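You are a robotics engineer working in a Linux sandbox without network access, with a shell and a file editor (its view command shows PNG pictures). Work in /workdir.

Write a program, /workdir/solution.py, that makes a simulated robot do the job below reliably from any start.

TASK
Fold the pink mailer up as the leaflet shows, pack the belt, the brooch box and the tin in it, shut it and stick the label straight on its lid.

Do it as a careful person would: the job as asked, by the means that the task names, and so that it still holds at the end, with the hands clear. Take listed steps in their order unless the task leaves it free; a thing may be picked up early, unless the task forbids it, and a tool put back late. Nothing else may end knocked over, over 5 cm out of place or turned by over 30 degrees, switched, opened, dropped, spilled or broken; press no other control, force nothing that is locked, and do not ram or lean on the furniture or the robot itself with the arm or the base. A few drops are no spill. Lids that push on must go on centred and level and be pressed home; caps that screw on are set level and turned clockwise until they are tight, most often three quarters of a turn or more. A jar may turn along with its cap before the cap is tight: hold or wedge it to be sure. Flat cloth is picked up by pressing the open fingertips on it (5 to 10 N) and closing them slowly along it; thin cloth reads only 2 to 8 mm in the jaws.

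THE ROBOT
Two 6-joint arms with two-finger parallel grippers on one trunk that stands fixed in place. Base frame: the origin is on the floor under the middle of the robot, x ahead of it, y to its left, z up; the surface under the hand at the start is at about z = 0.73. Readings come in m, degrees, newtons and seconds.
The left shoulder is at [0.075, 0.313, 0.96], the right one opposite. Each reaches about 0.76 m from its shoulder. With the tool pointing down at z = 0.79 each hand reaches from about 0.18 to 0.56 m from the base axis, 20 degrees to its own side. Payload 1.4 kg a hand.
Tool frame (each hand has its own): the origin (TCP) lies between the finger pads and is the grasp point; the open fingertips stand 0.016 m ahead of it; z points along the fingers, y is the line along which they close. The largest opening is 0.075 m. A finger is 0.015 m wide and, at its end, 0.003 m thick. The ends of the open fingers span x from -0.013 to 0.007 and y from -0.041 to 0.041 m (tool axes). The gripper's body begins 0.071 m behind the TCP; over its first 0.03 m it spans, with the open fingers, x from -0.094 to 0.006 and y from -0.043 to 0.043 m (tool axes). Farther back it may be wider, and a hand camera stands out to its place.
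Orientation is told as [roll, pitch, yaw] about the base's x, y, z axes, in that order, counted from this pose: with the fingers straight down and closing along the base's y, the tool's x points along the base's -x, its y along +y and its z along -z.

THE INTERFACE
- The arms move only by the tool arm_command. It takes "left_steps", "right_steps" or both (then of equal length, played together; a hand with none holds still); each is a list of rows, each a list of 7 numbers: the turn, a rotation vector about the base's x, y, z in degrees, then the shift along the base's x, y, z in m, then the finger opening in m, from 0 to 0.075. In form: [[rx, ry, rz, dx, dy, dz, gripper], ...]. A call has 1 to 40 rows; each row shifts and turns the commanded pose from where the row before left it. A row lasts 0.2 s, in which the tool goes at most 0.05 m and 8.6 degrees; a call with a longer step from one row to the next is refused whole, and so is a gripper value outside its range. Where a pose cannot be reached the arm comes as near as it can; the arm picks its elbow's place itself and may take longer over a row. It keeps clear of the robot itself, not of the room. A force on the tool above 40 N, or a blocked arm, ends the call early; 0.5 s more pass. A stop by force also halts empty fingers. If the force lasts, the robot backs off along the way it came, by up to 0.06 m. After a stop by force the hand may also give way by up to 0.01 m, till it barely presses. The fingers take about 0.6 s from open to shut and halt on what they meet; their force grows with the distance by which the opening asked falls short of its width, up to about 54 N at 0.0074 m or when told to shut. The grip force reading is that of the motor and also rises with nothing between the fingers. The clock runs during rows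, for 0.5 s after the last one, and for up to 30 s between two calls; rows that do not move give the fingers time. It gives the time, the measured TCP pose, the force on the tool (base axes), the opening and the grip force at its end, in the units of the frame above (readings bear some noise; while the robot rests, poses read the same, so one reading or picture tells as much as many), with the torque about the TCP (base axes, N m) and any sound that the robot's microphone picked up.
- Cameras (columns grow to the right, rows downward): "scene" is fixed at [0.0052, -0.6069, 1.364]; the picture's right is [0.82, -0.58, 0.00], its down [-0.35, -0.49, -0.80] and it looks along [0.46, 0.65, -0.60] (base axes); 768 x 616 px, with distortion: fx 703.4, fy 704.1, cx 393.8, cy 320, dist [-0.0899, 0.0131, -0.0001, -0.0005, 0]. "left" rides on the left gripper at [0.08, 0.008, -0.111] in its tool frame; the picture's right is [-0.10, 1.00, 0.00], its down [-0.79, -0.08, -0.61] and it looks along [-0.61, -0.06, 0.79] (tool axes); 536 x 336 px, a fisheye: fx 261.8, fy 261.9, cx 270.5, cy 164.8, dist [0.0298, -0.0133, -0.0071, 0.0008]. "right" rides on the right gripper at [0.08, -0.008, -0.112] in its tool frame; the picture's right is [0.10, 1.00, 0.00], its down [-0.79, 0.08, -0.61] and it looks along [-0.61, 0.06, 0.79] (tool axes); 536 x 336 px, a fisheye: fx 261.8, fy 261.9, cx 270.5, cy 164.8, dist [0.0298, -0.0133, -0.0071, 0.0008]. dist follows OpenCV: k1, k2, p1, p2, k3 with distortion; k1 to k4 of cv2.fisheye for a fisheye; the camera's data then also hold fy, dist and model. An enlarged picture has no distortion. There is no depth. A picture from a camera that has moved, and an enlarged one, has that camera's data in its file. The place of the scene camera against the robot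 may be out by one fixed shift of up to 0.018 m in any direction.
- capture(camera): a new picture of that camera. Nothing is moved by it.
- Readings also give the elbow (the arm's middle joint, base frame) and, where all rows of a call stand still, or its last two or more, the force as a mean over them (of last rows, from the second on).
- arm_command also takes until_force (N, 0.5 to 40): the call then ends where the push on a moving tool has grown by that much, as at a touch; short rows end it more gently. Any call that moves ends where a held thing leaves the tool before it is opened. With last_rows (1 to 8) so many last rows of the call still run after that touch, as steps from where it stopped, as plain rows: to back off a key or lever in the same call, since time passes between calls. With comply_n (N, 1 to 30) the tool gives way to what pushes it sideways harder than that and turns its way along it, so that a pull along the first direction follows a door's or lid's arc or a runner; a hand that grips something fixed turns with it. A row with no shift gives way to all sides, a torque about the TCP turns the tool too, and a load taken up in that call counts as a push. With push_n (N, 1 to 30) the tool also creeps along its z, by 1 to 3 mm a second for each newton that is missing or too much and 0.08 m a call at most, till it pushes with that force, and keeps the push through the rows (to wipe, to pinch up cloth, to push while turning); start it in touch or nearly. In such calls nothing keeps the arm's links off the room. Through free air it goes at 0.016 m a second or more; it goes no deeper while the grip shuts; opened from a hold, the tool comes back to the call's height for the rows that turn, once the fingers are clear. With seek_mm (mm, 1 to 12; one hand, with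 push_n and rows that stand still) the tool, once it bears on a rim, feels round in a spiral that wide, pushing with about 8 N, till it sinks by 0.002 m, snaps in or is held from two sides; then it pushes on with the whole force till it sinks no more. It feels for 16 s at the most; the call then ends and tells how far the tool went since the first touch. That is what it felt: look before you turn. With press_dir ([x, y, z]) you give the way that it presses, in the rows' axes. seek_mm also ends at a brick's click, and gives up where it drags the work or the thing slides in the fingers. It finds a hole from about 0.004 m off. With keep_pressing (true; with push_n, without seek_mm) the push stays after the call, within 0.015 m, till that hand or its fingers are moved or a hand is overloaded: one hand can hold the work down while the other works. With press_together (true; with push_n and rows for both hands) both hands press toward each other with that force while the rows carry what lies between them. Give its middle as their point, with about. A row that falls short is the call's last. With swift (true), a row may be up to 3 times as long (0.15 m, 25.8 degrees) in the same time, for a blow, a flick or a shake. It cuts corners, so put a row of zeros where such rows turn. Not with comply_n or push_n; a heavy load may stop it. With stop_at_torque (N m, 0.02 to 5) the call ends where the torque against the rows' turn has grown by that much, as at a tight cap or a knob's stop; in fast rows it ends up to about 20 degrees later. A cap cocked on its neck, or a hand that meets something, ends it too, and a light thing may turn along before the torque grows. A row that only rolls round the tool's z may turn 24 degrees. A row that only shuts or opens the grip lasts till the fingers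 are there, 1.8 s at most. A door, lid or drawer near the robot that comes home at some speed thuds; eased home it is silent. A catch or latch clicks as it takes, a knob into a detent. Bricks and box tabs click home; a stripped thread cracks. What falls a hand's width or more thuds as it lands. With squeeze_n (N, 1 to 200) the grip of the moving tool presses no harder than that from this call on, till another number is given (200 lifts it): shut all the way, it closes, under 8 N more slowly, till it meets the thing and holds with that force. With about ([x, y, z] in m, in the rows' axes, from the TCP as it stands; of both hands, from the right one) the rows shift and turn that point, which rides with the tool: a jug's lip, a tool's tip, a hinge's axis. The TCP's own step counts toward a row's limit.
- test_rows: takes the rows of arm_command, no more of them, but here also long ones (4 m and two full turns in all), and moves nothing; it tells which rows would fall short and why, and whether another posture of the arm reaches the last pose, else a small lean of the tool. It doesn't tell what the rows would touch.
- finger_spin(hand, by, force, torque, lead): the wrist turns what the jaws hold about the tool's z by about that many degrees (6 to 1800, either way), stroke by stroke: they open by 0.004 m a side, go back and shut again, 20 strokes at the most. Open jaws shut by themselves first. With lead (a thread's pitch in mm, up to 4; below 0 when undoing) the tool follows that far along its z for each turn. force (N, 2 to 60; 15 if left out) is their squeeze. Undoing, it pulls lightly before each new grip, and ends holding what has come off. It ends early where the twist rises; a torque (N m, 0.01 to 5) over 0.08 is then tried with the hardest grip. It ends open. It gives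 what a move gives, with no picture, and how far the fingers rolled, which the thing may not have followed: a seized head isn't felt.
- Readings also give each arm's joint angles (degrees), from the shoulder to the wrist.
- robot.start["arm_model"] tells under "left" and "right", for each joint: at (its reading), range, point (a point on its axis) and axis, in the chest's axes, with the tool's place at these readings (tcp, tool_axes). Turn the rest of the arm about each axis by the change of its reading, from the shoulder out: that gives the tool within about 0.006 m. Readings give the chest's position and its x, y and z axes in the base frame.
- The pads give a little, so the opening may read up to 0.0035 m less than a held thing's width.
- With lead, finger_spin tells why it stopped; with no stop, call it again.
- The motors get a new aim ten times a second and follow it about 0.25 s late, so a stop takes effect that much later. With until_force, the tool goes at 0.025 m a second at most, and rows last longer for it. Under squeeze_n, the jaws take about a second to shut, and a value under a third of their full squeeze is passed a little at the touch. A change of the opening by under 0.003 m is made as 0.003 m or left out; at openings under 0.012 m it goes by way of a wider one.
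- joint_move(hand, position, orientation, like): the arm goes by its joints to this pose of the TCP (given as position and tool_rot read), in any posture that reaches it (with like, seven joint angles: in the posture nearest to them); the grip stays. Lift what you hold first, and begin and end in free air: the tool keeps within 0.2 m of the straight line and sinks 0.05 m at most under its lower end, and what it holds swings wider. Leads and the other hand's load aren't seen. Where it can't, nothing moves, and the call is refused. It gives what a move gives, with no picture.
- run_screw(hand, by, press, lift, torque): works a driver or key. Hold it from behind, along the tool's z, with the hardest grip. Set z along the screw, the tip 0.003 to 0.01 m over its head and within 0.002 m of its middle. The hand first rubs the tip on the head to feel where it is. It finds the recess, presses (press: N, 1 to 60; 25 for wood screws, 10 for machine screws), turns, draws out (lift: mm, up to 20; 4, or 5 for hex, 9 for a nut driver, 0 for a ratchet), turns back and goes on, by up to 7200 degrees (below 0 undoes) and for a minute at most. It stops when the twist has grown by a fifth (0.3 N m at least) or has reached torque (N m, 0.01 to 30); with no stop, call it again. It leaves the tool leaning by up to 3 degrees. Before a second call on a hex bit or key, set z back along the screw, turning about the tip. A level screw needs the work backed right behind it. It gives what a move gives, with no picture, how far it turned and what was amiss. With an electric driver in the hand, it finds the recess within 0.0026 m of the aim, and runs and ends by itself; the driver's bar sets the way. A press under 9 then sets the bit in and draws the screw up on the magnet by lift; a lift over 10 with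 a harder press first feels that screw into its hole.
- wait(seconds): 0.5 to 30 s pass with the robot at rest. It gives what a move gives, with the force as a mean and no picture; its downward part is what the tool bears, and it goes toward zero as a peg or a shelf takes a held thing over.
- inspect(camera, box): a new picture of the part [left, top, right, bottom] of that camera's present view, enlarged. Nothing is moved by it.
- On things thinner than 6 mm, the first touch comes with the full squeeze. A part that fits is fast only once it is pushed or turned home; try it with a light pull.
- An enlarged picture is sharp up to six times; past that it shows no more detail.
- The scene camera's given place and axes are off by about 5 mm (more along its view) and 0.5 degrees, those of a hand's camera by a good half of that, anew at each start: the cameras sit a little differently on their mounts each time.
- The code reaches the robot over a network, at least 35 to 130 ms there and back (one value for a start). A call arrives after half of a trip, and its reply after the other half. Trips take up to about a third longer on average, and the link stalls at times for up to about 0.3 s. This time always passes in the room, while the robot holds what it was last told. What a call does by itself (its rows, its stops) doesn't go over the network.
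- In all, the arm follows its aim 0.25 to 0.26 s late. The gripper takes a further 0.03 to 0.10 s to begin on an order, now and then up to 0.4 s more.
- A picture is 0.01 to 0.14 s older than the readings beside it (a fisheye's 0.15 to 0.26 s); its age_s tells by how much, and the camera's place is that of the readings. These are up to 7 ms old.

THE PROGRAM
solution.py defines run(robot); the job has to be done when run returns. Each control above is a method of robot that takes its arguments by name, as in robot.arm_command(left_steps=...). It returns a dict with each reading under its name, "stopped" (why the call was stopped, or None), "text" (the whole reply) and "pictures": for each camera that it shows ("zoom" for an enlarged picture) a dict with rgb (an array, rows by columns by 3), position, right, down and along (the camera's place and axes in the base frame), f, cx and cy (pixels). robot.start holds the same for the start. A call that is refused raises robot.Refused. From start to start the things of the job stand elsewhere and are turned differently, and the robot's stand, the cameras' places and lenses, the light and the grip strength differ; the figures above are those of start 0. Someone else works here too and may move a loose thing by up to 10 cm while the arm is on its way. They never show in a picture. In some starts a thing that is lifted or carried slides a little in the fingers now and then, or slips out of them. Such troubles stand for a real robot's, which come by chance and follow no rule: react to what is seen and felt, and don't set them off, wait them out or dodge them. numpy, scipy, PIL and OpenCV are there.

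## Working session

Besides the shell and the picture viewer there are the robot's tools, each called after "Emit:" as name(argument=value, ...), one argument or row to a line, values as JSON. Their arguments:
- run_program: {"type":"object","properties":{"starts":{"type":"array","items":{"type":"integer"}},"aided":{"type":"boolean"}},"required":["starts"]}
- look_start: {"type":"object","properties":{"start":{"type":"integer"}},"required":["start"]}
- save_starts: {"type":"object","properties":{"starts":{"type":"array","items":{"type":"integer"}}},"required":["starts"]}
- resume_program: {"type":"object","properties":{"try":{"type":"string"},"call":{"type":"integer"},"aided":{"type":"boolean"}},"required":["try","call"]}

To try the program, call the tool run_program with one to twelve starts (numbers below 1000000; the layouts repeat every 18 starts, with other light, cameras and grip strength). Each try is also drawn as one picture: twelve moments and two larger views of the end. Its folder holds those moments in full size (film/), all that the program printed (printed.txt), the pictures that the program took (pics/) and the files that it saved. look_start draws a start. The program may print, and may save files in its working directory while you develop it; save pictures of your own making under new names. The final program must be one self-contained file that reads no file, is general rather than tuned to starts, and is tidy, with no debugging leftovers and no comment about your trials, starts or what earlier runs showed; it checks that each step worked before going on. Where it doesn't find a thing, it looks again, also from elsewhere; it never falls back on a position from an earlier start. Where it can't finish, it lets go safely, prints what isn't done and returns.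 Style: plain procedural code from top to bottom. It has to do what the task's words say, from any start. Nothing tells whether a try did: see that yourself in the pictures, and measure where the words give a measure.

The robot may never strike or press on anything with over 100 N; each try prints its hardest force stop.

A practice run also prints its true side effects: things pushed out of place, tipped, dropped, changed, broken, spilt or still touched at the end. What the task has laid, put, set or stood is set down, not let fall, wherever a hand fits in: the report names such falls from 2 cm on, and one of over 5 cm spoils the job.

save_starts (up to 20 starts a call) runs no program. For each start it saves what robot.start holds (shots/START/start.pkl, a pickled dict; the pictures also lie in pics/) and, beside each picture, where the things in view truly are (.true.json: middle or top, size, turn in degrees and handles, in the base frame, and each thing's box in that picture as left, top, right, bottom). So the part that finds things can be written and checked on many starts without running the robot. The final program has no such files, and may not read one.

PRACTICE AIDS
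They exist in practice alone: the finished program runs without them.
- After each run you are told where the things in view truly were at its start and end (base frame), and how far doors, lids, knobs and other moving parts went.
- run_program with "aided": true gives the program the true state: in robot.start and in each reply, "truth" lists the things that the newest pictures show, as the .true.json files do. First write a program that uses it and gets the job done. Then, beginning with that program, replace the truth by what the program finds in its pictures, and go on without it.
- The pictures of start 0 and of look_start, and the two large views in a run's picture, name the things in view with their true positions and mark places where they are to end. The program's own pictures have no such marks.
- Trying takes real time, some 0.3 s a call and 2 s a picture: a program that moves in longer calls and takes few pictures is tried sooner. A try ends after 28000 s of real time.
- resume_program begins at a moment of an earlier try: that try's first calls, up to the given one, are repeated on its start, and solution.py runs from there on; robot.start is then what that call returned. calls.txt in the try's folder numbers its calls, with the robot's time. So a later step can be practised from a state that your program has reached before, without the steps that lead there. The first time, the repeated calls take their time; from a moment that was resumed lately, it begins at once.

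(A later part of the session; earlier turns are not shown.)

View /workdir/runs/102_start89/film.png

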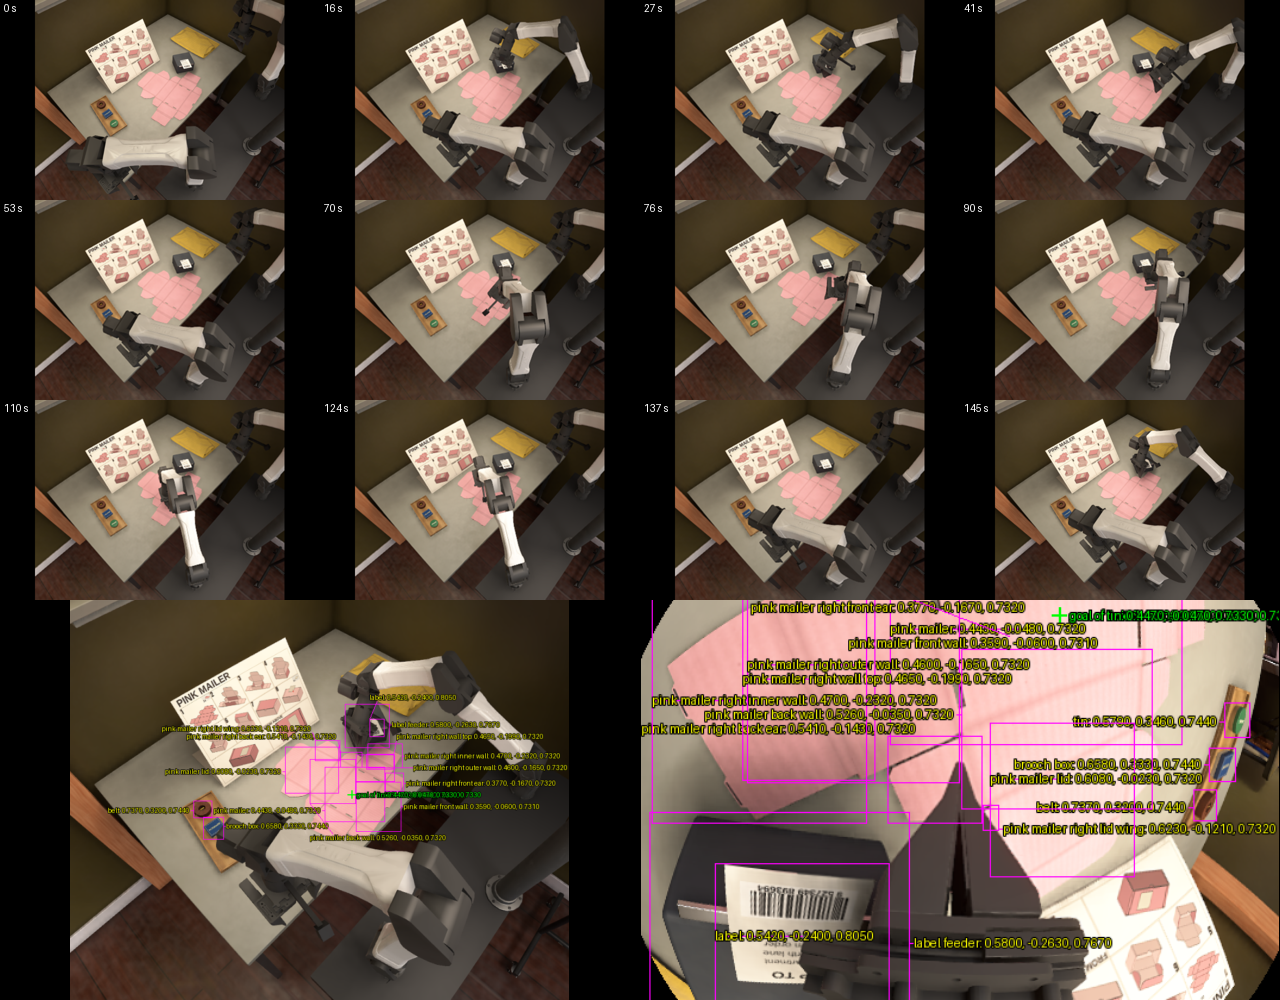

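```bash
cd /workdir && cat src/47_things.py
```

```text
# ---------------------------------------------------------------- finding the other things
# A thing is found where its colour stands out most along its outline. Colours are logarithms, which the light only shifts.

def prism(corners, step, heights, colour, yaws=(0,), lean=0.0):
    """Points round the coloured part of a thing and their outward normals; with a lean, round a sheet that leans back."""
    x, y, dx, dy = edge_samples([corners], step).T
    T = turn(lean * X_AXIS)
    return dict(points=np.c_[x, y, 0 * x + heights[0]] @ T.T, normals=np.c_[dy, -dx, 0 * x] @ T.T, height=np.ptp(heights),
                colour=colour, yaws=np.array(yaws, float), step=step)


def oblong(width, length, front=None):
    front = -length / 2 if front is None else front
    return [(-width / 2, front), (width / 2, front), (width / 2, front + length), (-width / 2, front + length), (-width / 2, front)]


def whiteness(r, g, b):
    return 1.5 * np.minimum(g, b)


SHAPES = {"belt": prism(circle(0, 0, 26, 0, 360, 25), 6, (0, 16), lambda r, g, b: 1.3 * (r - g - (r + g + b) / 6)),
          "tin": prism(circle(0, 0, 23, 0, 360, 25), 6, (0, 16), lambda r, g, b: g - np.maximum(r, b)),
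          "brooch box": prism(oblong(50, 44), 6, (9, 16), lambda r, g, b: 1.3 * (b - (r + g) / 2), range(0, 180, 15)),
          "tray": prism(oblong(110, 260), 14, (0, 12), lambda r, g, b: r - b, range(0, 180, 6)),
          "label": prism(oblong(56, 76), 7, (0,), whiteness, range(-140, -39, 10)),
          "leaflet": prism(oblong(420, 297, 0), 20, (0,), whiteness, range(-115, -64, 5), 62)}
ON_PINK = {"belt": lambda r, g, b: r + g - 2 * b, "brooch box": lambda r, g, b: b - r, "label": lambda r, g, b: 1.2 * (3 * g - 2 * r)}
THINGS = {}
FEEDER_TOP = 75.5


def standing_out(views, images, shape, spots, width):
    """How well a thing shows at each of some spots (x, y, z, yaw), from 0 to 1, within a width of its outline."""
    c, s = cos(spots[:, None, 3:]), sin(spots[:, None, 3:])
    points, normals = (c * v * (1, 1, 0) + s * cross(UP, v) + v * UP for v in (shape["points"], shape["normals"]))
    points = points + spots[:, None, :3]
    total = weight = 0
    for view, image in zip(views, images):
        rim = points + shape["height"] * UP * (dot(view["eye"] - points, normals) < 0)
        inner, outer = project(view, rim - width * normals), project(view, rim + width * normals)
        seen = (1 - sample(view["behind arms"], inner)) * (1 - sample(view["behind arms"], outer))
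        total = total + (np.tanh((sample(image, inner) - sample(image, outer)) / 0.6) * seen).sum(1)
        weight = weight + seen.sum(1)
    return total / np.maximum(weight, 0.7 * len(shape["points"]) * len(views) ** 0.5)


def locate(name, views, middle, reach):
    """The foot, yaw and clearness of a thing, at the best of the places within reach of a middle."""
    shape = SHAPES[name]
    colour = ON_PINK[name] if name in ON_PINK and is_inside(middle) else shape["colour"]
    images = [colour(*view["tones"].transpose(2, 0, 1)[:3]) for view in views]
    step = shape["step"]
    xs, ys = (m + np.arange(-r, r + 1, step) for m, r in zip(middle, np.broadcast_to(reach, 2)))
    spots = np.stack(np.meshgrid(xs, ys, middle[2:], shape["yaws"]), -1).reshape(-1, 4)
    scores = np.concatenate([standing_out(views, images, shape, part, 0.8 * step)
                             for part in np.array_split(spots, len(spots) // 2000 + 1)])
    spots = spots[np.argsort(-scores)[:12]]
    spin = np.ptp(shape["yaws"][:2]) / step
    moves = np.stack(np.meshgrid((-1, 0, 1), (-1, 0, 1), 0, (-spin, 0, spin)), -1).reshape(-1, 4)
    for size in step * 0.72 ** np.arange(2, 11):
        spots = np.unique((spots[:, None] + size * moves).reshape(-1, 4), axis=0)
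        scores = standing_out(views, images, shape, spots, max(1.5 * size, 0.25 * step))
        spots = spots[np.argsort(-scores)[:3]]
    return dict(foot=spots[0, :3], yaw=spots[0, 3], clearness=scores.max())


def furnish():
    """Boxes round the things that the hands and the mailer are to keep clear of."""
    def box(name, middle, half, lean=0.0):
        R = turn(THINGS[name]["yaw"] * UP) @ turn(lean * X_AXIS)
        return THINGS[name]["foot"] + R @ vec(*middle), R, vec(*half)

    ROOM.clear()
    ROOM.update(tray=box("tray", (0, 0, 6), (55, 130, 6)), leaflet=box("leaflet", (0, 148, -40), (210, 149, 40), 62),
                feeder=box("feeder", (0, 45, -38), (60, 59, 38)))
    if THINGS["label"]["foot"][2] > MAILER["place"][2] + FEEDER_TOP - 5:
        ROOM["label"] = box("label", (0, 0, 0), (28, 38, 1))
    ROOM.update({name: box(name, (0, 0, 8), (23, 23, 8)) for name in GOODS if not is_inside(THINGS[name]["foot"])})


def is_inside(point):
    return (np.abs(in_mailer(point)[:2]) < (82, 54)).all()


def on_ground(point):
    """The point under this one on the tray's floor, on the mailer's base or on the table."""
    in_tray = (np.abs((point - THINGS["tray"]["foot"]) @ turn(THINGS["tray"]["yaw"] * UP))[:2] < (55, 130)).all()
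    return vec(*point[:2], MAILER["place"][2] + (6 if in_tray else CARD * is_inside(point)))


def spot(name, views, middle, reach):
    """Note where a thing is, if it shows clearly within reach of a middle."""
    found = locate(name, views, middle, reach) if views else dict(clearness=0)
    least = 0.55 if name == "label" else 0.2
    if name in GOODS and found["clearness"] > least:
        found = locate(name, views, on_ground(found["foot"]), 6)
    note("spot", name, len(views), *found.values(), off_truth(name, found))  #dev
    if found["clearness"] > least:
        THINGS[name] = found
    return found["clearness"] > least


def view_over(hand, point, height=250):
    out = unit((point - SHOULDER[hand]) * (1, 1, 0))
    view = view_from(hand, [point + (height + up) * UP - back * out for back in (50, 110, 170, 0, 230, 290) for up in (0, 50, -40)], point)
    keep("thing", [view] if view else [])  #dev
    return [view] if view else []


def survey():
    """Find the tray and its things on the left, the label on the right, and the leaflet behind the blank."""
    edge, table = STATE["table edge"], MAILER["place"][2]
    searches = (("left", 300, {"tray": 0, **dict.fromkeys(GOODS, 6)}), ("right", -330, {"label": FEEDER_TOP}))
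    ahead = []
    for hand, y, heights in searches:
        views, missing = [], list(heights)
        for dx, dy in ((0, 0), (130, -70), (-90, 90), (130, 120), (-90, -110)):
            views += view_over(hand, vec(edge + 200 + dx, y + dy * np.sign(y), table), 400)
            if len(views) > 1:
                missing = [name for name in missing if not spot(name, views, vec(edge + 260, y, table + heights[name]), (260, 230))]
            if not missing:
                break
        if missing:
            raise Failed(f"the {missing[0]} was not found")
        ahead += [view_from(hand, [vec(edge + x, 0.5 * y, 1100) for x in (110, 70, 150, 30)], vec(edge + 470, -60, table + 80))]
        go_home(hand)
    if not spot("leaflet", [view for view in ahead if view], vec(edge + 460, -60, table), (100, 300)):
        raise Failed("the leaflet was not found")
    THINGS["feeder"] = THINGS["label"]
    furnish()


def look_for(name, hand, places):
    """Find a thing anew, at the first of some places near which it shows."""
    for place in places:
        views = view_over(hand, place)
        if is_inside(place):
            place = on_mailer(0, 0, in_mailer(place)[2])
        if spot(name, views, place, 60 if is_inside(place) else 150):
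            furnish()
            return
    raise Failed(f"the {name} is not to be seen")
```

```bash
cd /workdir && cat src/40_vision.py
```

```text
# ---------------------------------------------------------------- pictures

def camera_pose(view):
    """Where a hand's camera truly was, by the present calibration."""
    hand, q = view["camera"], view["q"]
    p, R = forward(hand, q + joint_error(hand, q, view["load"]))[:2]
    mount = ARM[hand]["mount"]
    return p + R @ (view["mounted"][0] + mount[:3]), R @ turn(mount[3:]) @ view["mounted"][1]


def take(camera):
    """A picture with its features. If it is washed out, an enlarged one is taken, which is exposed less."""
    view = dict(STATE["robot"].capture(camera=camera)["pictures"][camera], camera=camera)
    if (view["rgb"].min(2) > 250).mean() > 0.25:
        view = dict(STATE["robot"].inspect(camera=camera, box=[85, 0, 455, 200])["pictures"]["zoom"], camera=camera)
    view["eye"], view["axes"] = given_pose(view)
    if camera in HANDS:
        p, R = read_pose(camera)
        view.update(q=read_joints(camera), load=ARM[camera]["load"], gap=read_gap(camera),
                    mounted=(R.T @ (view["eye"] - p), R.T @ view["axes"]))
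        view["eye"], view["axes"] = camera_pose(view)
    view["arms"] = {hand: pose(*true_pose(hand), read_gap(hand)) for hand in HANDS}
    add_features(view)
    return view


def arm_mask(view):
    """Where the arms, the gripper that carries the camera too, or the picture's border may hide something."""
    mask = np.ones(view["rgb"].shape[:2], np.uint8)
    mask[3:-3, 3:-3] = 0
    if view.get("model") == "fisheye":
        rows, columns = np.indices(mask.shape)
        mask[np.hypot(columns - view["cx"], rows - view["cy"]) > 1.03 * view["f"]] = 1
    spokes = np.array([np.eye(3), -np.eye(3)]).reshape(6, 3)
    spokes = unit(np.vstack([spokes, spokes + np.roll(spokes, 1, 0), spokes + np.roll(spokes, 2, 0)]))
    for hand, way in view["arms"].items():
        own = hand == view["camera"]
        pixels = project(view, arm_balls(hand, way)[:, None] + (RADII + (2 if own else 7))[:, None, None] * spokes)
        parts = [np.flatnonzero((GRIPPER[:, 4] == finger) & (GRIPPER[:, 2] > -110)) for finger in (1, -1, 0)]
        for part in parts + ([] if own else [[i - 1, i] for i in range(parts[2][-1] + 1, len(RADII))]):
            corners = pixels[part].reshape(-1, 2)
            corners = corners[np.abs(corners - (view["cx"], view["cy"])).max(1) < 2 * view["f"]]
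            if len(corners):
                cv2.fillConvexPoly(mask, cv2.convexHull(corners.astype(np.int32)), 1)
    return mask.astype(np.float32)


def pinkness(tones):
    return (tones[..., 0] + tones[..., 2]) / 2 - tones[..., 1]


def add_features(view):
    """'pink' is high on the card; 'hidden' marks the border and what is as dark as a gripper; 'tones' are logarithms.

    'glare' marks what is so bright that card cannot be told from paper.
    """
    rgb = view["rgb"].astype(np.float32)
    pink = cv2.GaussianBlur((rgb[..., 0] + rgb[..., 2]) / 2 - 0.8 * rgb[..., 1], (0, 0), 0.8)
    light = cv2.GaussianBlur(rgb.mean(2), (0, 0), 1.5)
    hue = cv2.GaussianBlur((rgb[..., 0] + rgb[..., 2]) / 2 - rgb[..., 1], (0, 0), 2)
    dark = (light < 0.5 * np.median(light[hue >= np.percentile(hue, 96)])).astype(np.uint8)
    hidden = cv2.dilate(cv2.morphologyEx(dark, cv2.MORPH_OPEN, np.ones((7, 7))), np.ones((9, 9)))
    hidden[:2] = hidden[-2:] = hidden[:, :2] = hidden[:, -2:] = 1
    view.update({"pink": pink, "hidden": hidden.astype(np.float32), "behind arms": arm_mask(view)})
    tones = view["tones"] = np.dstack([np.log(cv2.GaussianBlur(rgb, (0, 0), 0.8) + 8), view["behind arms"]])
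    greys = (np.abs(pinkness(tones) + 0.025) < 0.055) & (view["behind arms"] == 0)
    tones[..., 1] += np.median(np.append(pinkness(tones)[greys], 0))
    red = cv2.GaussianBlur(rgb[..., 0], (0, 0), 1.5)
    view["glare"] = ((red > 0.9 * np.percentile(red, 99.5)) & (pinkness(tones) <= 0.045)).astype(np.float32)
    card = (pinkness(tones) > 0.045) | (view["glare"] + view["behind arms"] > 0)
    view["off card"] = cv2.distanceTransform(1 - cv2.morphologyEx(card.astype(np.uint8), cv2.MORPH_OPEN, np.ones((3, 3))), cv2.DIST_L2, 3)


def project(view, points, eye=None, camera_axes=None):
    """Pixels of points; far outside the picture for those that the lens cannot see."""
    q = (points - (view["eye"] if eye is None else eye)) @ (view["axes"] if camera_axes is None else camera_axes)
    radius = np.hypot(q[..., 0], q[..., 1]) + 1e-9
    angle = np.arctan2(radius, q[..., 2])
    k = view.get("dist", np.zeros(5))
    if view.get("model") == "fisheye":
        seen, t = angle < 1.25, angle
        scale = t * (1 + k[0] * t ** 2 + k[1] * t ** 4 + k[2] * t ** 6 + k[3] * t ** 8) / radius
    else:
        seen, t = angle < 0.9, np.tan(angle)
        scale = t * (1 + k[0] * t ** 2 + k[1] * t ** 4 + k[4] * t ** 6) / radius
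    scale = np.where(seen, scale, 5 / radius)
    return np.stack([view["f"] * scale * q[..., 0] + view["cx"],
                     view.get("fy", view["f"]) * scale * q[..., 1] + view["cy"]], -1)


def sample(image, pixels):
    flat = pixels.reshape(len(pixels), -1, 2).astype(np.float32)
    values = cv2.remap(image, flat[..., 0], flat[..., 1], cv2.INTER_LINEAR, borderMode=cv2.BORDER_REPLICATE)
    return values.reshape(pixels.shape[:-1] + image.shape[2:])


def plane_grid(xs, ys, z):
    x, y = np.meshgrid(xs, ys, indexing="ij")
    return np.stack([x, y, np.full_like(x, z, dtype=float)], -1)


# ---------------------------------------------------------------- finding the flat blank

def search_blank(view):
    """(score, place, yaw) of the flat blank, to a few centimetres."""
    cell = 5.0
    grid = plane_grid(np.arange(0, 900, cell), np.arange(-650, 550, cell), MAILER["place"][2])
    pixels = project(view, grid)
    rgb = sample(view["rgb"], pixels).astype(np.float32)
    seen = (sample(view["hidden"], pixels) < 0.5).astype(np.float32)
    pink = ((rgb[..., 0] + rgb[..., 2]) / 2 - rgb[..., 1]) / (rgb.mean(2) + 20)
    pink = np.clip(pink - np.percentile(pink[seen > 0], 35), 0, 0.07) * seen
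    best = (0.0, MAILER["place"], MAILER["yaw"])
    for yaw in np.arange(-150.0, -29, 4):
        inside = np.zeros((131, 131), np.float32)
        for panel in PANELS.values():
            corners = panel["outline"] @ turn(yaw * UP)[:2, :2].T / cell + 65
            cv2.fillPoly(inside, [np.round(corners[:, ::-1]).astype(np.int32)], 1)
        around = cv2.dilate(inside, np.ones((13, 13))) - inside
        sums = [cv2.filter2D(image, -1, mask, borderType=cv2.BORDER_CONSTANT)
                for mask in (inside, around) for image in (pink, seen)]
        score = (sums[0] / (sums[1] + 50) - sums[2] / (sums[3] + 50)) * np.sqrt(np.abs(sums[1] * sums[3]))
        at = np.unravel_index(score.argmax(), score.shape)
        if score[at] > best[0]:
            best = (float(score[at]), grid[at], yaw)
    return best


def cut_edges(mailer, eye):
    """Points on the cut edges that the eye sees, steps along and out from them, and which have no card behind."""
    frames = panel_frames(mailer)
    points, along, out, slots = [], [], [], []
    for name, (R, t) in frames.items():
        cuts = PANELS[name]["cuts"]
        face = np.sign((eye - t) @ R[:, 2]) * CARD / 2 * R[:, 2]
        points.append(cuts[:, :2] @ R[:, :2].T + t + face)
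        along.append(cuts[:, 2:] @ R[:, :2].T)
        out.append((cuts[:, :1:-1] * (1, -1)) @ R[:, :2].T)
        slots += [name == "base"] * len(cuts)
    points, along, out = np.vstack(points), np.vstack(along), np.vstack(out)
    seen = first_hit(frames, eye, points - 0.3 * out) > 0.99
    free = np.isinf(first_hit(frames, eye, points + 4 * out)) | slots
    return points[seen], along[seen], out[seen], free[seen]


def edge_pixels(view, points, along, out, eye=None, camera_axes=None):
    """Pixels of edge points and the edges' outward normals in the picture."""
    pixels, ahead, beside = (project(view, points + step, eye, camera_axes) for step in (0, along, out))
    normals = unit((ahead - pixels)[..., ::-1] * (1, -1) + 1e-9)
    return pixels, normals * np.where(dot(beside - pixels, normals) < 0, -1, 1)


def nearest_drop(view, pixels, normals, reach):
    """Along each normal, how far off the picture's pink falls most steeply, and by how much."""
    steps = np.arange(-reach - 1, reach + 1.1, 0.5)
    line = pixels[:, None] + steps[:, None] * normals[:, None]
    profile = np.mean([sample(view["pink"], line + k * normals[:, None, ::-1] * (1, -1)) for k in (-1, 0, 1)], 0)
    steps = steps[2:-2]
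    drop = (profile[:, :-4] - profile[:, 4:]) * (1 - sample(view["hidden"], line[:, 2:-2]))
    best = np.clip((drop * np.exp(-0.5 * (steps / reach) ** 2)).argmax(1), 1, len(steps) - 2)
    before, peak, after = (drop[np.arange(len(best)), best + k] for k in (-1, 0, 1))
    shift = 0.25 * np.clip((before - after) / np.minimum(before - 2 * peak + after, -1e-6), -2, 2)
    return steps[best] + shift, peak * (sample(view["hidden"], pixels) < 0.1)


def locate_camera(view, doubt):
    """Fit the camera's pose to the flat blank's edges. Gives (eye, axes, covariance), or None."""
    eye, camera_axes = view["eye"], view["axes"]
    points, along, out, free = cut_edges(MAILER, eye)
    soft = cv2.GaussianBlur(view["pink"], (0, 0), 3)

    def contrast(swing):
        pixels, normals = edge_pixels(view, points[free], along[free], out[free], eye, camera_axes @ turn(swing))
        a, b = pixels - 4 * normals, pixels + 4 * normals
        return ((sample(soft, a) - sample(soft, b)) * (1 - sample(view["hidden"], a)) * (1 - sample(view["hidden"], b))).sum()

    swings = np.arange(-doubt, doubt + 0.1, 1.5)
    camera_axes = camera_axes @ turn(max(((a, b, c) for a in swings for b in swings for c in swings[::2]), key=contrast))
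    prior = np.diag(4 / vec(12, 12, 12, 3, 3, 3) ** 2)
    for reach in (12, 8, 5, 3, 3):
        pixels, normals = edge_pixels(view, points, along, out, eye, camera_axes)
        shift, drop = nearest_drop(view, pixels, normals, reach)
        if (drop > 0).sum() < 80:
            return None
        use = (drop > max(1.5, 0.25 * np.percentile(drop[drop > 0], 85))) & (free | (reach <= 3))
        found = (pixels + shift[:, None] * normals)[use]

        def misses(x):
            return ((project(view, points[use], eye + x[:3], turn(x[3:]) @ camera_axes) - found) * normals[use]).sum(1)

        for _ in range(4):
            miss = misses(np.zeros(6))
            slope = np.array([(misses(0.01 * e) - miss) / 0.01 for e in np.eye(6)]).T
            weighted = slope / (1 + (miss / max(0.5, reach / 5)) ** 2)[:, None]
            information = weighted.T @ slope + prior
            x = -np.linalg.solve(information, weighted.T @ miss + prior @ np.r_[eye - view["eye"], 0, 0, 0])
            eye, camera_axes = eye + x[:3], turn(x[3:]) @ camera_axes
    if (np.abs(miss) < 1).sum() < max(90, 0.72 * len(miss)):
        return None
    return eye, camera_axes, 2 * np.linalg.inv(information)


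def fingertip_corner(view, side):
    """The corner of a fingertip that the hand's own camera sees against what lies ahead, in tool axes."""
    return vec(4.3, side * (view["gap"] / 2 + 2.0), 0)


def find_fingertip(view, side):
    """Pixel of an open fingertip, if it stands out against a light ground."""
    u, v = np.round(project(view, fingertip_corner(view, side), *view["mounted"])).astype(int)
    patch = view["rgb"][v - 20:v + 20, u - 24:u + 24].astype(np.float32).mean(2)
    patch = cv2.resize(patch, None, fx=4, fy=4, interpolation=cv2.INTER_CUBIC)
    finger, ground = np.percentile(patch[-24:], 8), np.median(patch[:60])
    if ground < 1.8 * finger or np.percentile(patch[:24], 2) < 0.7 * ground:
        return None
    dark = cv2.morphologyEx((patch < (finger + ground) / 2).astype(np.uint8), cv2.MORPH_OPEN, np.ones((9, 9)))
    parts = cv2.connectedComponents(dark)[1]
    rows, columns = np.nonzero(parts == np.bincount(parts[-1], dark[-1]).argmax())
    top = columns[rows < rows.min() + 12]
    off = vec((top.mean() - 1.5) / 4 - 24, (rows.min() - 2) / 4 - 20)
    return vec(u, v) + off if np.ptp(top) <= 40 and np.linalg.norm(off) < 14 else None


def adjust_arms(views, touches=()):
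    """Find the joints' offsets and sag, the cameras' mounts and the blank's place that explain all views and touches."""
    place, yaw = vec(*MAILER["place"][:2], TABLE), MAILER["yaw"]
    tips = {}
    for view in views:
        for side, pixel in view["tips"].items():
            tips.setdefault((view["camera"], side), (view, []))[1].append(pixel)

    def misses(x):
        for hand, values in zip(HANDS, USUAL_ERRORS + ERROR_SPREAD * x[4:].reshape(2, 3, 6)):
            ARM[hand].update(zip(("offset", "sag", "mount"), values))
        MAILER.update(place=place + x[:3] * (40, 40, 0.7), yaw=yaw + 8 * x[3])
        frame, out = turn(MAILER["yaw"] * UP), [x]
        for view in views:
            eye, camera_axes = camera_pose(view)
            seen_eye, seen_axes, whiten = view["seen"]
            miss = whiten @ np.r_[eye - on_mailer(*seen_eye), rotvec(camera_axes @ (frame @ seen_axes).T)]
            out.append(miss / (1 + miss @ miss / 25) ** 0.25)
        for (hand, side), (view, pixels) in tips.items():
            mount, (eye, camera_axes) = ARM[hand]["mount"], view["mounted"]
            pixel = project(view, fingertip_corner(view, side), eye + mount[:3], turn(mount[3:]) @ camera_axes)
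            out.append((pixel - np.median(pixels, 0)) / 0.6)
        for hand, q, load in touches:
            p, R = forward(hand, q + joint_error(hand, q, load))[:2]
            miss = (p[2] - overhang(R) - MAILER["place"][2] - CARD) / 0.5
            out.append([miss / (1 + miss ** 2 / 9) ** 0.4])
        return np.concatenate(out)

    misses(least_squares(misses, np.zeros(4 + 2 * USUAL_ERRORS.size), xtol=1e-4, ftol=1e-4).x)
    for hand in HANDS:
        q = ARM[hand]["q"]
        ARM[hand]["aim"] = pose(*forward(hand, q + joint_error(hand, q))[:2], ARM[hand]["aim"]["gap"])


def study(view, doubt):
    """Add to a hand's view where its camera stood on the blank and where its fingertips showed."""
    located = locate_camera(view, doubt)
    if located is None:
        return False
    eye, camera_axes, covariance = located
    play = jacobian(view["camera"], view["q"], eye) * vec(0.08, 0.08, 0.1, 0.15, 0.15, 0.15)
    whiten = np.linalg.cholesky(np.linalg.inv(covariance + play @ play.T + np.diag([0.1] * 3 + [0.002] * 3))).T
    view["seen"] = (in_mailer(eye), turn(-MAILER["yaw"] * UP) @ camera_axes, whiten)
    tips = {side: find_fingertip(view, side) for side in (1, -1) if view["gap"] > 70}
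    view["tips"] = {side: pixel for side, pixel in tips.items() if pixel is not None}
    return True
```

```bash
cd /workdir && cat src/30_model.py
```

```text
# ---------------------------------------------------------------- the mailer as hinged panels

CARD = 3.0
TABLE = 730.0
MAILER = dict(place=vec(380, -60, TABLE), yaw=-90.0, folds={})


def circle(x, y, radius, first, last, count):
    return [(x + radius * cos(a), y + radius * sin(a)) for a in np.linspace(first, last, count)]


def mirror(points, sx=1, sy=1):
    """Mirrored points, still anticlockwise."""
    return [(sx * x, sy * y) for x, y in points][::sx * sy]


def edge_samples(lines, step=4):
    """Points (x, y, dx, dy) about a step apart along the lines."""
    samples = []
    for line in lines:
        for a, b in zip(np.array(line[:-1], float), np.array(line[1:], float)):
            count = max(1, round(np.linalg.norm(b - a) / step))
            samples += [[*(a + (b - a) * (i + 0.5) / count), *unit(b - a)] for i in range(count)]
    return np.array(samples).reshape(-1, 4)


def blank_panels():
    """Each panel's parent, crease, outline and cut edges on the flat blank."""
    panels = {}

    def add(name, parent, crease, outline, cuts):
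        panels[name] = dict(parent=parent, crease=vec(*crease, 0), outline=np.array(outline, float),
                            out=np.sign(vec(*crease, 0)), cuts=edge_samples(cuts), hull=ConvexHull(outline).equations,
                            rim=edge_samples([outline + outline[:1]] * ("wall top" not in name), 8))

    slot = [(79.3, 16.8), (79.3, 39.5), (84.3, 39.5), (84.3, 16.8), (79.3, 16.8)]
    rim = [(-85, -114.7), *circle(0, -114.7, 11, 180, 0, 7), (85, -114.7)]
    tuck = [(72.5, 218.5), *circle(52, 253, 20.5, 0, 90, 5)]
    tuck += mirror(tuck, -1)
    ear = [(85, 57), (130.5, 57), (134.3, 61.5), (134.3, 96.8), (109.5, 111.2), (85, 112.4)]
    wing = [(77.5, 117.5), (85, 118.7), (96.7, 124.4), (109.5, 135.4), (120.3, 148.7), (128.6, 162), (128.6, 194),
            (77.5, 212.4)]
    outer = [(88, -55.3), (149.5, -55.3), (149.5, 55.3), (88, 55.3)]
    inner = [(156.5, -51), (214.5, -48.2), (214.5, 48.2), (156.5, 51)]
    add("base", None, (0, 0), [(-88, -54), (88, -54), (88, 54), (-88, 54)],
        [mirror(slot, sx, sy) for sx in (1, -1) for sy in (1, -1)])
    add("front wall", "base", (0, -54), [(-85, -54), *rim, (85, -54)], [rim])
    add("back wall", "base", (0, 54), [(85, 54), (85, 115), (-85, 115), (-85, 54)], [])
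    add("lid", "back wall", (0, 115), [(77.5, 115), (77.5, 218.5), (-77.5, 218.5), (-77.5, 115)], [])
    add("tuck", "lid", (0, 218.5), tuck, [tuck])
    for side, s in SIDE.items():
        add(side + " front ear", "front wall", (85 * s, 0), mirror(ear, s, -1), [mirror(ear, s, -1)])
        add(side + " back ear", "back wall", (85 * s, 0), mirror(ear, s), [mirror(ear, s)])
        add(side + " lid wing", "lid", (77.5 * s, 0), mirror(wing, s), [mirror(wing, s)])
        add(side + " outer wall", "base", (88 * s, 0), mirror(outer, s),
            [mirror([(95, -55.3), outer[1]], s, sy) for sy in (1, -1)])
        add(side + " wall top", side + " outer wall", (149.5 * s, 0),
            mirror([(149.5, -51), inner[0], inner[3], (149.5, 51)], s), [])
        add(side + " inner wall", side + " wall top", (156.5 * s, 0), mirror(inner, s),
            [mirror(inner[:2] + [(214.5, -39)], s, sy) for sy in (1, -1)] + [mirror([(214.5, -16), (214.5, 16)], s)])
    return panels


PANELS = blank_panels()
# Which points of the panels' rims lie on cut edges rather than on creases.
IS_CUT = np.concatenate([np.linalg.norm(panel["rim"][:, None] * (1, 1, 5, 5) - np.vstack([panel["cuts"] * (1, 1, 5, 5), [0] * 4]), axis=2).min(1) < 3
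                         for panel in PANELS.values()])


def panel_frames(mailer):
    """For each panel (R, t): a point of the flat blank's middle plane lies at R @ point + t."""
    frames = {"base": (turn(mailer["yaw"] * UP), mailer["place"] + CARD / 2 * UP)}
    for name, panel in PANELS.items():
        if panel["parent"]:
            R0, t0 = frames[panel["parent"]]
            R = turn(cross(panel["out"], UP) * mailer["folds"].get(name, 0))
            frames[name] = (R0 @ R, t0 + R0 @ (panel["crease"] - R @ panel["crease"]))
    return frames


def within(outline, points):
    a, b = outline, np.roll(outline, -1, 0)
    x, y = points[:, :1], points[:, 1:2]
    crossing = x < (b[:, 0] - a[:, 0]) * (y - a[:, 1]) / (b[:, 1] - a[:, 1] + 1e-9) + a[:, 0]
    return (((a[:, 1] > y) != (b[:, 1] > y)) & crossing).sum(1) % 2 == 1


def first_hit(frames, eye, points):
    """Where the rays from the eye first meet card: 1 at the points themselves, infinite if nowhere."""
    nearest = np.full(len(points), np.inf)
    for name, (R, t) in frames.items():
        e, q = (eye - t) @ R, (points - t) @ R
        along = (np.sign(e[2]) * CARD / 2 - e[2]) / (q[:, 2] - e[2] + 1e-9)
        met = (along > 0) & within(PANELS[name]["outline"], e + along[:, None] * (q - e))
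        nearest = np.where(met, np.minimum(along, nearest), nearest)
    return nearest


def on_mailer(*point):
    return MAILER["place"] + along_mailer(*point)


def along_mailer(*direction):
    return turn(MAILER["yaw"] * UP) @ vec(*direction)


def in_mailer(point):
    return (point - MAILER["place"]) @ turn(MAILER["yaw"] * UP)


def fold(name):
    return MAILER["folds"].get(name, 0.0)


def folded(changes=(), without=()):
    """The panels' frames as they are, or as they would be with some folds changed."""
    frames = panel_frames({**MAILER, "folds": {**MAILER["folds"], **dict(changes)}})
    return {name: frame for name, frame in frames.items() if name not in without}


def on_panel(name, x, y):
    """Where a point of the flat blank now is, in the mailer's frame."""
    R, t = folded()[name]
    return in_mailer(R @ vec(x, y, 0) + t)


def panel_axes(name, changes=()):
    """Where the flat blank's X, Y and Z now point on a panel, in the mailer's frame."""
    return (turn(-MAILER["yaw"] * UP) @ folded(changes)[name][0]).T


# ---------------------------------------------------------------- room for the hands

def gripper_balls():
    """Rows (x, y, z, radius, finger) that roughly fill the shut gripper, from its fingertips."""
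    balls = []
    for z, half in ((-3, 1.6), (-10, 2.3), (-19, 3.4), (-30, 5), (-42, 7.5), (-55, 10.5), (-70, 13.5)):
        far = np.interp(-z, (0, 51, 71), (-6, -55, -94))
        for x in np.linspace(6 - half, far + half, 2 + int((6 - far) / 18)):
            balls += [(x, s * half, z, half, s) for s in (1, -1)]
    balls += [(x, y, -102, 17, 0) for x in (-9, -33, -56, -79) for y in (-27, 0, 27)]
    balls += [(-ROLL_OFFSET, 0, z, 36, 0) for z in (-130, -155, -182)]
    balls += [(x, 0, -140, 12, 0) for x in (5, 30, 55)] + [(84, 0, -135, 24, 0)]
    return np.array(balls)


GRIPPER = gripper_balls()
# Balls along the arm, as mixtures of the shoulder, the elbow, the wrist and the wrist's centre.
LINK_BALLS = np.array([(0, 0, 0.5, 0.5), *((0, t, 1 - t, 0) for t in np.linspace(0, 1, 6)), (0.2, 0.8, 0, 0), (0.4, 0.6, 0, 0)])
RADII = np.r_[GRIPPER[:, 3], 46, [46] * len(LINK_BALLS)]
# The room that each ball should keep from the card, which the fingertips are meant to touch.
CARD_ROOM = np.r_[np.minimum(-0.22 * GRIPPER[:, 2] - 3, 18), [18] * (1 + len(LINK_BALLS))]
# Boxes are (middle, axes, half size).
BODY = [(vec(0, 0, 823), np.eye(3), vec(152, 480, 23)), *((vec(60, y, 900), np.eye(3), vec(55, 55, 70)) for y in (300, -300))]
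ROOM = {}


def arm_balls(hand, way):
    """Middles of the balls round the gripper, the wrist and the arm."""
    local = GRIPPER[:, :3] + np.multiply.outer(way["gap"], GRIPPER[:, 4:] * (0, 0.5, 0))
    _, _, joint_axes, joints = forward(hand, inverse(hand, way["p"], way["R"])[0])
    motor = joints[..., 4:5, :] - 64 * SIDE[hand] * joint_axes[..., 4:5, :]
    links = LINK_BALLS @ joints[..., 1:5, :]
    return np.concatenate([way["p"][..., None, :] + local @ way["R"].swapaxes(-1, -2), motor, links], -2)


def box_gaps(points, boxes):
    """How far points keep from the nearest box; below zero inside one."""
    beyond = (np.abs((points - middle) @ R) - half for middle, R, half in boxes)
    return np.min([np.linalg.norm(np.maximum(b, 0), axis=-1) + np.minimum(b.max(-1), 0) for b in beyond], 0)


def hand_gaps(balls, others):
    squares = dot(balls, balls) + dot(others, others)[:, 0] - 2 * balls @ others.T
    return (np.sqrt(np.abs(squares)) - RADII).min(-1) - RADII


def card_gaps(balls, frames):
    least = balls[..., 2] - MAILER["place"][2]
    for name, (R, t) in frames.items():
        hull, local = PANELS[name]["hull"], (balls - t) @ R
        aside = np.maximum((local[..., :2] @ hull[:, :2].T + hull[:, 2]).max(-1), 0)
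        least = np.minimum(least, np.hypot(aside, local[..., 2]) - CARD / 2)
    return least - RADII


def other(hand):
    return HANDS[1 - HANDS.index(hand)]


def room_gaps(hand, way, beside):
    """For each ball, how far it keeps from the robot, the things about and the other hand's poses beside it."""
    order = as_commanded(hand, way)
    balls, told = arm_balls(hand, way), arm_balls(hand, order)
    gaps = [box_gaps(balls, BODY) - RADII, 1.5 * (box_gaps(told, BODY) - RADII - 15 - STATE["caution"])]
    for name, box in ROOM.items():
        gaps.append(box_gaps(balls, [box]) - RADII + (20 - CARD_ROOM) * (name in STATE["at work on"]))
    for theirs in beside:
        gaps += [hand_gaps(balls, arm_balls(other(hand), theirs)) + 0.8 * CARD_ROOM - 4,
                 hand_gaps(told, arm_balls(other(hand), as_commanded(other(hand), theirs))) - 4 - STATE["caution"]]
    return np.min(gaps, 0)


def crowding(hand, way, shapes, beside=None):
    """How short of room a pose is, or each of an array of them; infinite if it cannot be taken."""
    order = as_commanded(hand, way)
    joints = np.minimum(inverse(hand, way["p"], way["R"])[1], inverse(hand, order["p"], order["R"])[1])
    short = 20 - room_gaps(hand, way, [ARM[other(hand)]["aim"]] if beside is None else beside)
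    balls = arm_balls(hand, way)
    for frames in shapes:
        short = np.maximum(short, CARD_ROOM - card_gaps(balls, frames))
    short = np.maximum(np.concatenate([short, 24 - 2 * joints[..., None]], -1), 0)
    return np.where(short.max(-1) < 18, short.max(-1) ** 2 + 0.2 * (short ** 2).sum(-1), np.inf)


def stacked(ways):
    """Waypoints, or waypoints of arrays, as one waypoint of arrays."""
    return {key: np.array([way[key] for way in ways]) for key in ("p", "R", "gap", "force", "torque", "finger")}


def least_crowded(hand, paths, shapes=None, beside=None):
    """(cost, path) of the first of several paths with enough room, or else of the one with the most."""
    best = (np.inf, None)
    for path in paths:
        cost = crowding(hand, stacked(path), [folded()] if shapes is None else shapes, beside).max()
        if cost < best[0]:
            best = (cost, path)
        if cost < 40:
            break
    return best


def roomiest(hand, paths, shapes=None, beside=None):
    cost, path = least_crowded(hand, paths, shapes, beside)
    note("room", hand, cost)  #dev
    if path is None:
        raise Failed(f"there is no room for the {hand} hand to work")
    return path


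def home(hand, gap=75.0):
    return pose(vec(250, -380 * SIDE[hand], 940), TOOL_DOWN, gap)


def clearance(hand, way, bulk=0.0):
    """How far an arm keeps from everything, with a thing of some bulk at its fingertips."""
    gaps = np.minimum(card_gaps(arm_balls(hand, way), folded()), room_gaps(hand, way, [ARM[other(hand)]["aim"]]))
    return (gaps - bulk * (CARD_ROOM < 0)).min(-1)


def free_ways(hand, goal, bulk):
    """Ways through free air to a pose: the straight one in the joints if it is clear, and then detours. They go slowly close to things."""
    start = ARM[hand]["aim"]
    (first, _), (last, margin), (away, _) = (inverse(hand, w["p"], w["R"]) for w in (start, goal, home(hand)))
    if margin < 0:
        raise Failed(f"a place is out of the {hand} arm's reach")
    ends = [(w["p"], min(clearance(hand, w, bulk), 25) - 3) for w in (start, goal)]
    chance, limits = np.random.default_rng(0), (JOINT_LOW + 3, JOINT_HIGH - 3)
    for number in range(400):
        pull = min(0.3 + number / 16, 1)
        leads = [inverse(hand, w["p"] + pull * (chance.uniform(0, 70) * UP - chance.uniform(0, 90) * w["R"][:, 2]), w["R"])[0]
                 for w in (start, goal)]
        vias = [q + pull * chance.uniform(0, 1) * (away - q) * (1, 1, 1, 1, 1, chance.uniform(0, 1))
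                + pull * chance.normal(0, 8, 6) for q in leads]
        vias = [leads[0], *vias, leads[1]] if number % 2 == 0 else leads
        vias = [np.clip(q, *(np.clip(end + joint_error(hand, q), *limits) for end in limits)) for q in vias if number]
        corners = [first, *vias, last]
        joints = np.vstack([np.linspace(a, b, int(np.abs((b - a) / vec(4, 4, 4, 7, 7, 8)).max()) + 2)[1:]
                            for a, b in zip(corners[:-1], corners[1:])])
        p, R = forward(hand, joints)[:2]
        gain, enough = (0.15, 22) if number < 100 else (0.05, 22 - number / 35)
        needed = np.minimum(enough, np.minimum(*(c + gain * np.linalg.norm(p - end, axis=1) for end, c in ends)))
        needed -= max(0, number - 200) / 30
        gaps = np.interp(np.linspace(0, 1, len(p) + 1)[1:], (0.4, 0.7), (start["gap"], goal["gap"]))
        room = clearance(hand, dict(pose(p, R), gap=gaps), bulk)
        if (room > needed).all():
            ways = [dict(goal, p=a, R=b, gap=c) for a, b, c in zip(p, R, gaps)]
            rows = np.where(np.minimum(room, np.r_[room[1:], room[-1]]) < 16, 3, 1)
            yield [between(a, b, (k + 1) / count) for a, b, count in zip([slack(start), *ways], ways, rows) for k in range(count)]


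def travel(hand, goal, rest=1, bulk=0.0):
    """Go through free air to a pose. Where the robot turns a way down, other ones are tried."""
    trouble, caution = Failed(f"there is no free way for the {hand} arm"), STATE["caution"]
    for skipped in (0, 1, 4, 9, 16):
        ways = next(islice(free_ways(hand, goal, bulk), skipped, None), None)
        if ways is None:
            break
        # The robot's guard reckons with the opening that the fingers have when a call begins.
        closing = sum(way["gap"] > goal["gap"] + 1 for way in ways) + 1 if ARM[hand]["aim"]["gap"] > goal["gap"] + 15 else 0
        try:
            for part, rows in ((ways[:closing], 0), (ways[closing:], rest)):
                if part:
                    move({hand: part}, speed=45, spin=8.3, rest=rows, patience=0)
            return
        except TurnedDown as reason:
            note("STOP turned down", str(reason)[:150])  #dev
            trouble, STATE["caution"] = reason, caution + 7
    raise trouble


# ---------------------------------------------------------------- how to hold the hand along a stroke

def all_stances():
    """Tool axes in the mailer's frame, about 15 degrees apart, from straight down to nearly level."""
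    stances = []
    for tilt, step in ((0, 360), (12, 45), (23, 30), (34, 15), (45, 15), (56, 15), (66, 15)):
        for heading in range(0, 360, step):
            lean = turn(tilt * cross(vec(cos(heading), sin(heading), 0), UP))
            stances += [lean @ turn(spin * UP) @ TOOL_DOWN for spin in range(0, 360, 15)]
    return np.array(stances)


STANCES = all_stances()
CAMERA_SIDE, JAW_LINE, POINTING = STANCES.transpose(2, 0, 1)


def knot(point, push=(0, 0, 0), folds=(), force=(0, 0, 0), gap=0.0, finger=0, only=True, panel=None):
    """A place, in the mailer's frame, where a fingertip touches a panel while it pushes one way."""
    return dict(point=vec(*point), push=vec(*push), shapes=[folded(f) for f in (folds if isinstance(folds, list) else [folds])],
                force=vec(*force), gap=gap, finger=finger, only=np.broadcast_to(only, len(STANCES)), panel=panel)


def overlap(hand, k, way):
    """How far the fingers would reach through the panel that their tip is to push."""
    (R, t), hull = k["shapes"][0][k["panel"]], PANELS[k["panel"]]["hull"]
    local = (arm_balls(hand, way) - t) @ R
    aside = (local[..., :2] @ hull[:, :2].T + hull[:, 2]).max(-1)
    depth = np.sign(along_mailer(*k["push"]) @ R[:, 2]) * local[..., 2] + CARD / 2
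    return np.maximum(np.minimum(depth, 3 - aside) + RADII, 0)[..., np.flatnonzero(GRIPPER[:, 4])].max(-1)


def knot_pose(k, stance):
    """The fingertip stands back from the card by what it measures that way."""
    back = np.abs(k["push"] @ STANCES[stance]) @ (4.5, 1.5 if k["finger"] else 3.0, 0)
    return pose(MAILER["place"] + (k["point"] - back[..., None] * k["push"]) @ turn(MAILER["yaw"] * UP).T,
                turn(MAILER["yaw"] * UP) @ STANCES[stance], k["gap"], along_mailer(*k["force"]), k["finger"])


def knot_costs(hand, k, beside=None):
    """The stances that can be taken at a knot, how short of room they are, and their joint angles."""
    stances = np.flatnonzero(k["only"])
    way = knot_pose(k, stances)
    q, margin = inverse(hand, way["p"], way["R"])
    stances, q = stances[margin > 3], q[margin > 3]
    way = knot_pose(k, stances)
    cost = crowding(hand, way, k["shapes"], beside) + (4 * overlap(hand, k, way) ** 2 if k["panel"] else 0)
    best = np.argsort(cost)[:min(500, np.isfinite(cost).sum())]
    return stances[best], cost[best], q[best]


def plan(hand, knots, beside=None):
    """Waypoints through the knots, with the hand turned so that it has room and turns little."""
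    layers = []
    for k in knots:
        stances, cost, q = knot_costs(hand, k, beside)
        before = None
        if layers and len(stances):
            last, total, last_q, _ = layers[-1]
            cosines = (STANCES[stances].reshape(-1, 9) @ STANCES[last].reshape(-1, 9).T - 1) / 2
            swing = np.degrees(np.arccos(np.clip(cosines, -1, 1)))
            steps = total + np.where((swing < 25) & (np.abs(q[:, None] - last_q).max(2) < 45), 0.1 * swing ** 2, np.inf)
            before, cost = steps.argmin(1), cost + steps.min(1)
        if not np.isfinite(cost).any():
            note("no plan at", len(layers), k["point"], len(stances))  #dev
            raise Failed(f"there is no room for the {hand} hand to work")
        layers.append((stances, cost, q, before))
    ways, choice = [], layers[-1][1].argmin()
    note("plan", hand, layers[-1][1].min())  #dev
    for k, (stances, _, _, before) in zip(knots[::-1], layers[::-1]):
        ways.insert(0, knot_pose(k, stances[choice]))
        choice = None if before is None else before[choice]
    return ways
```

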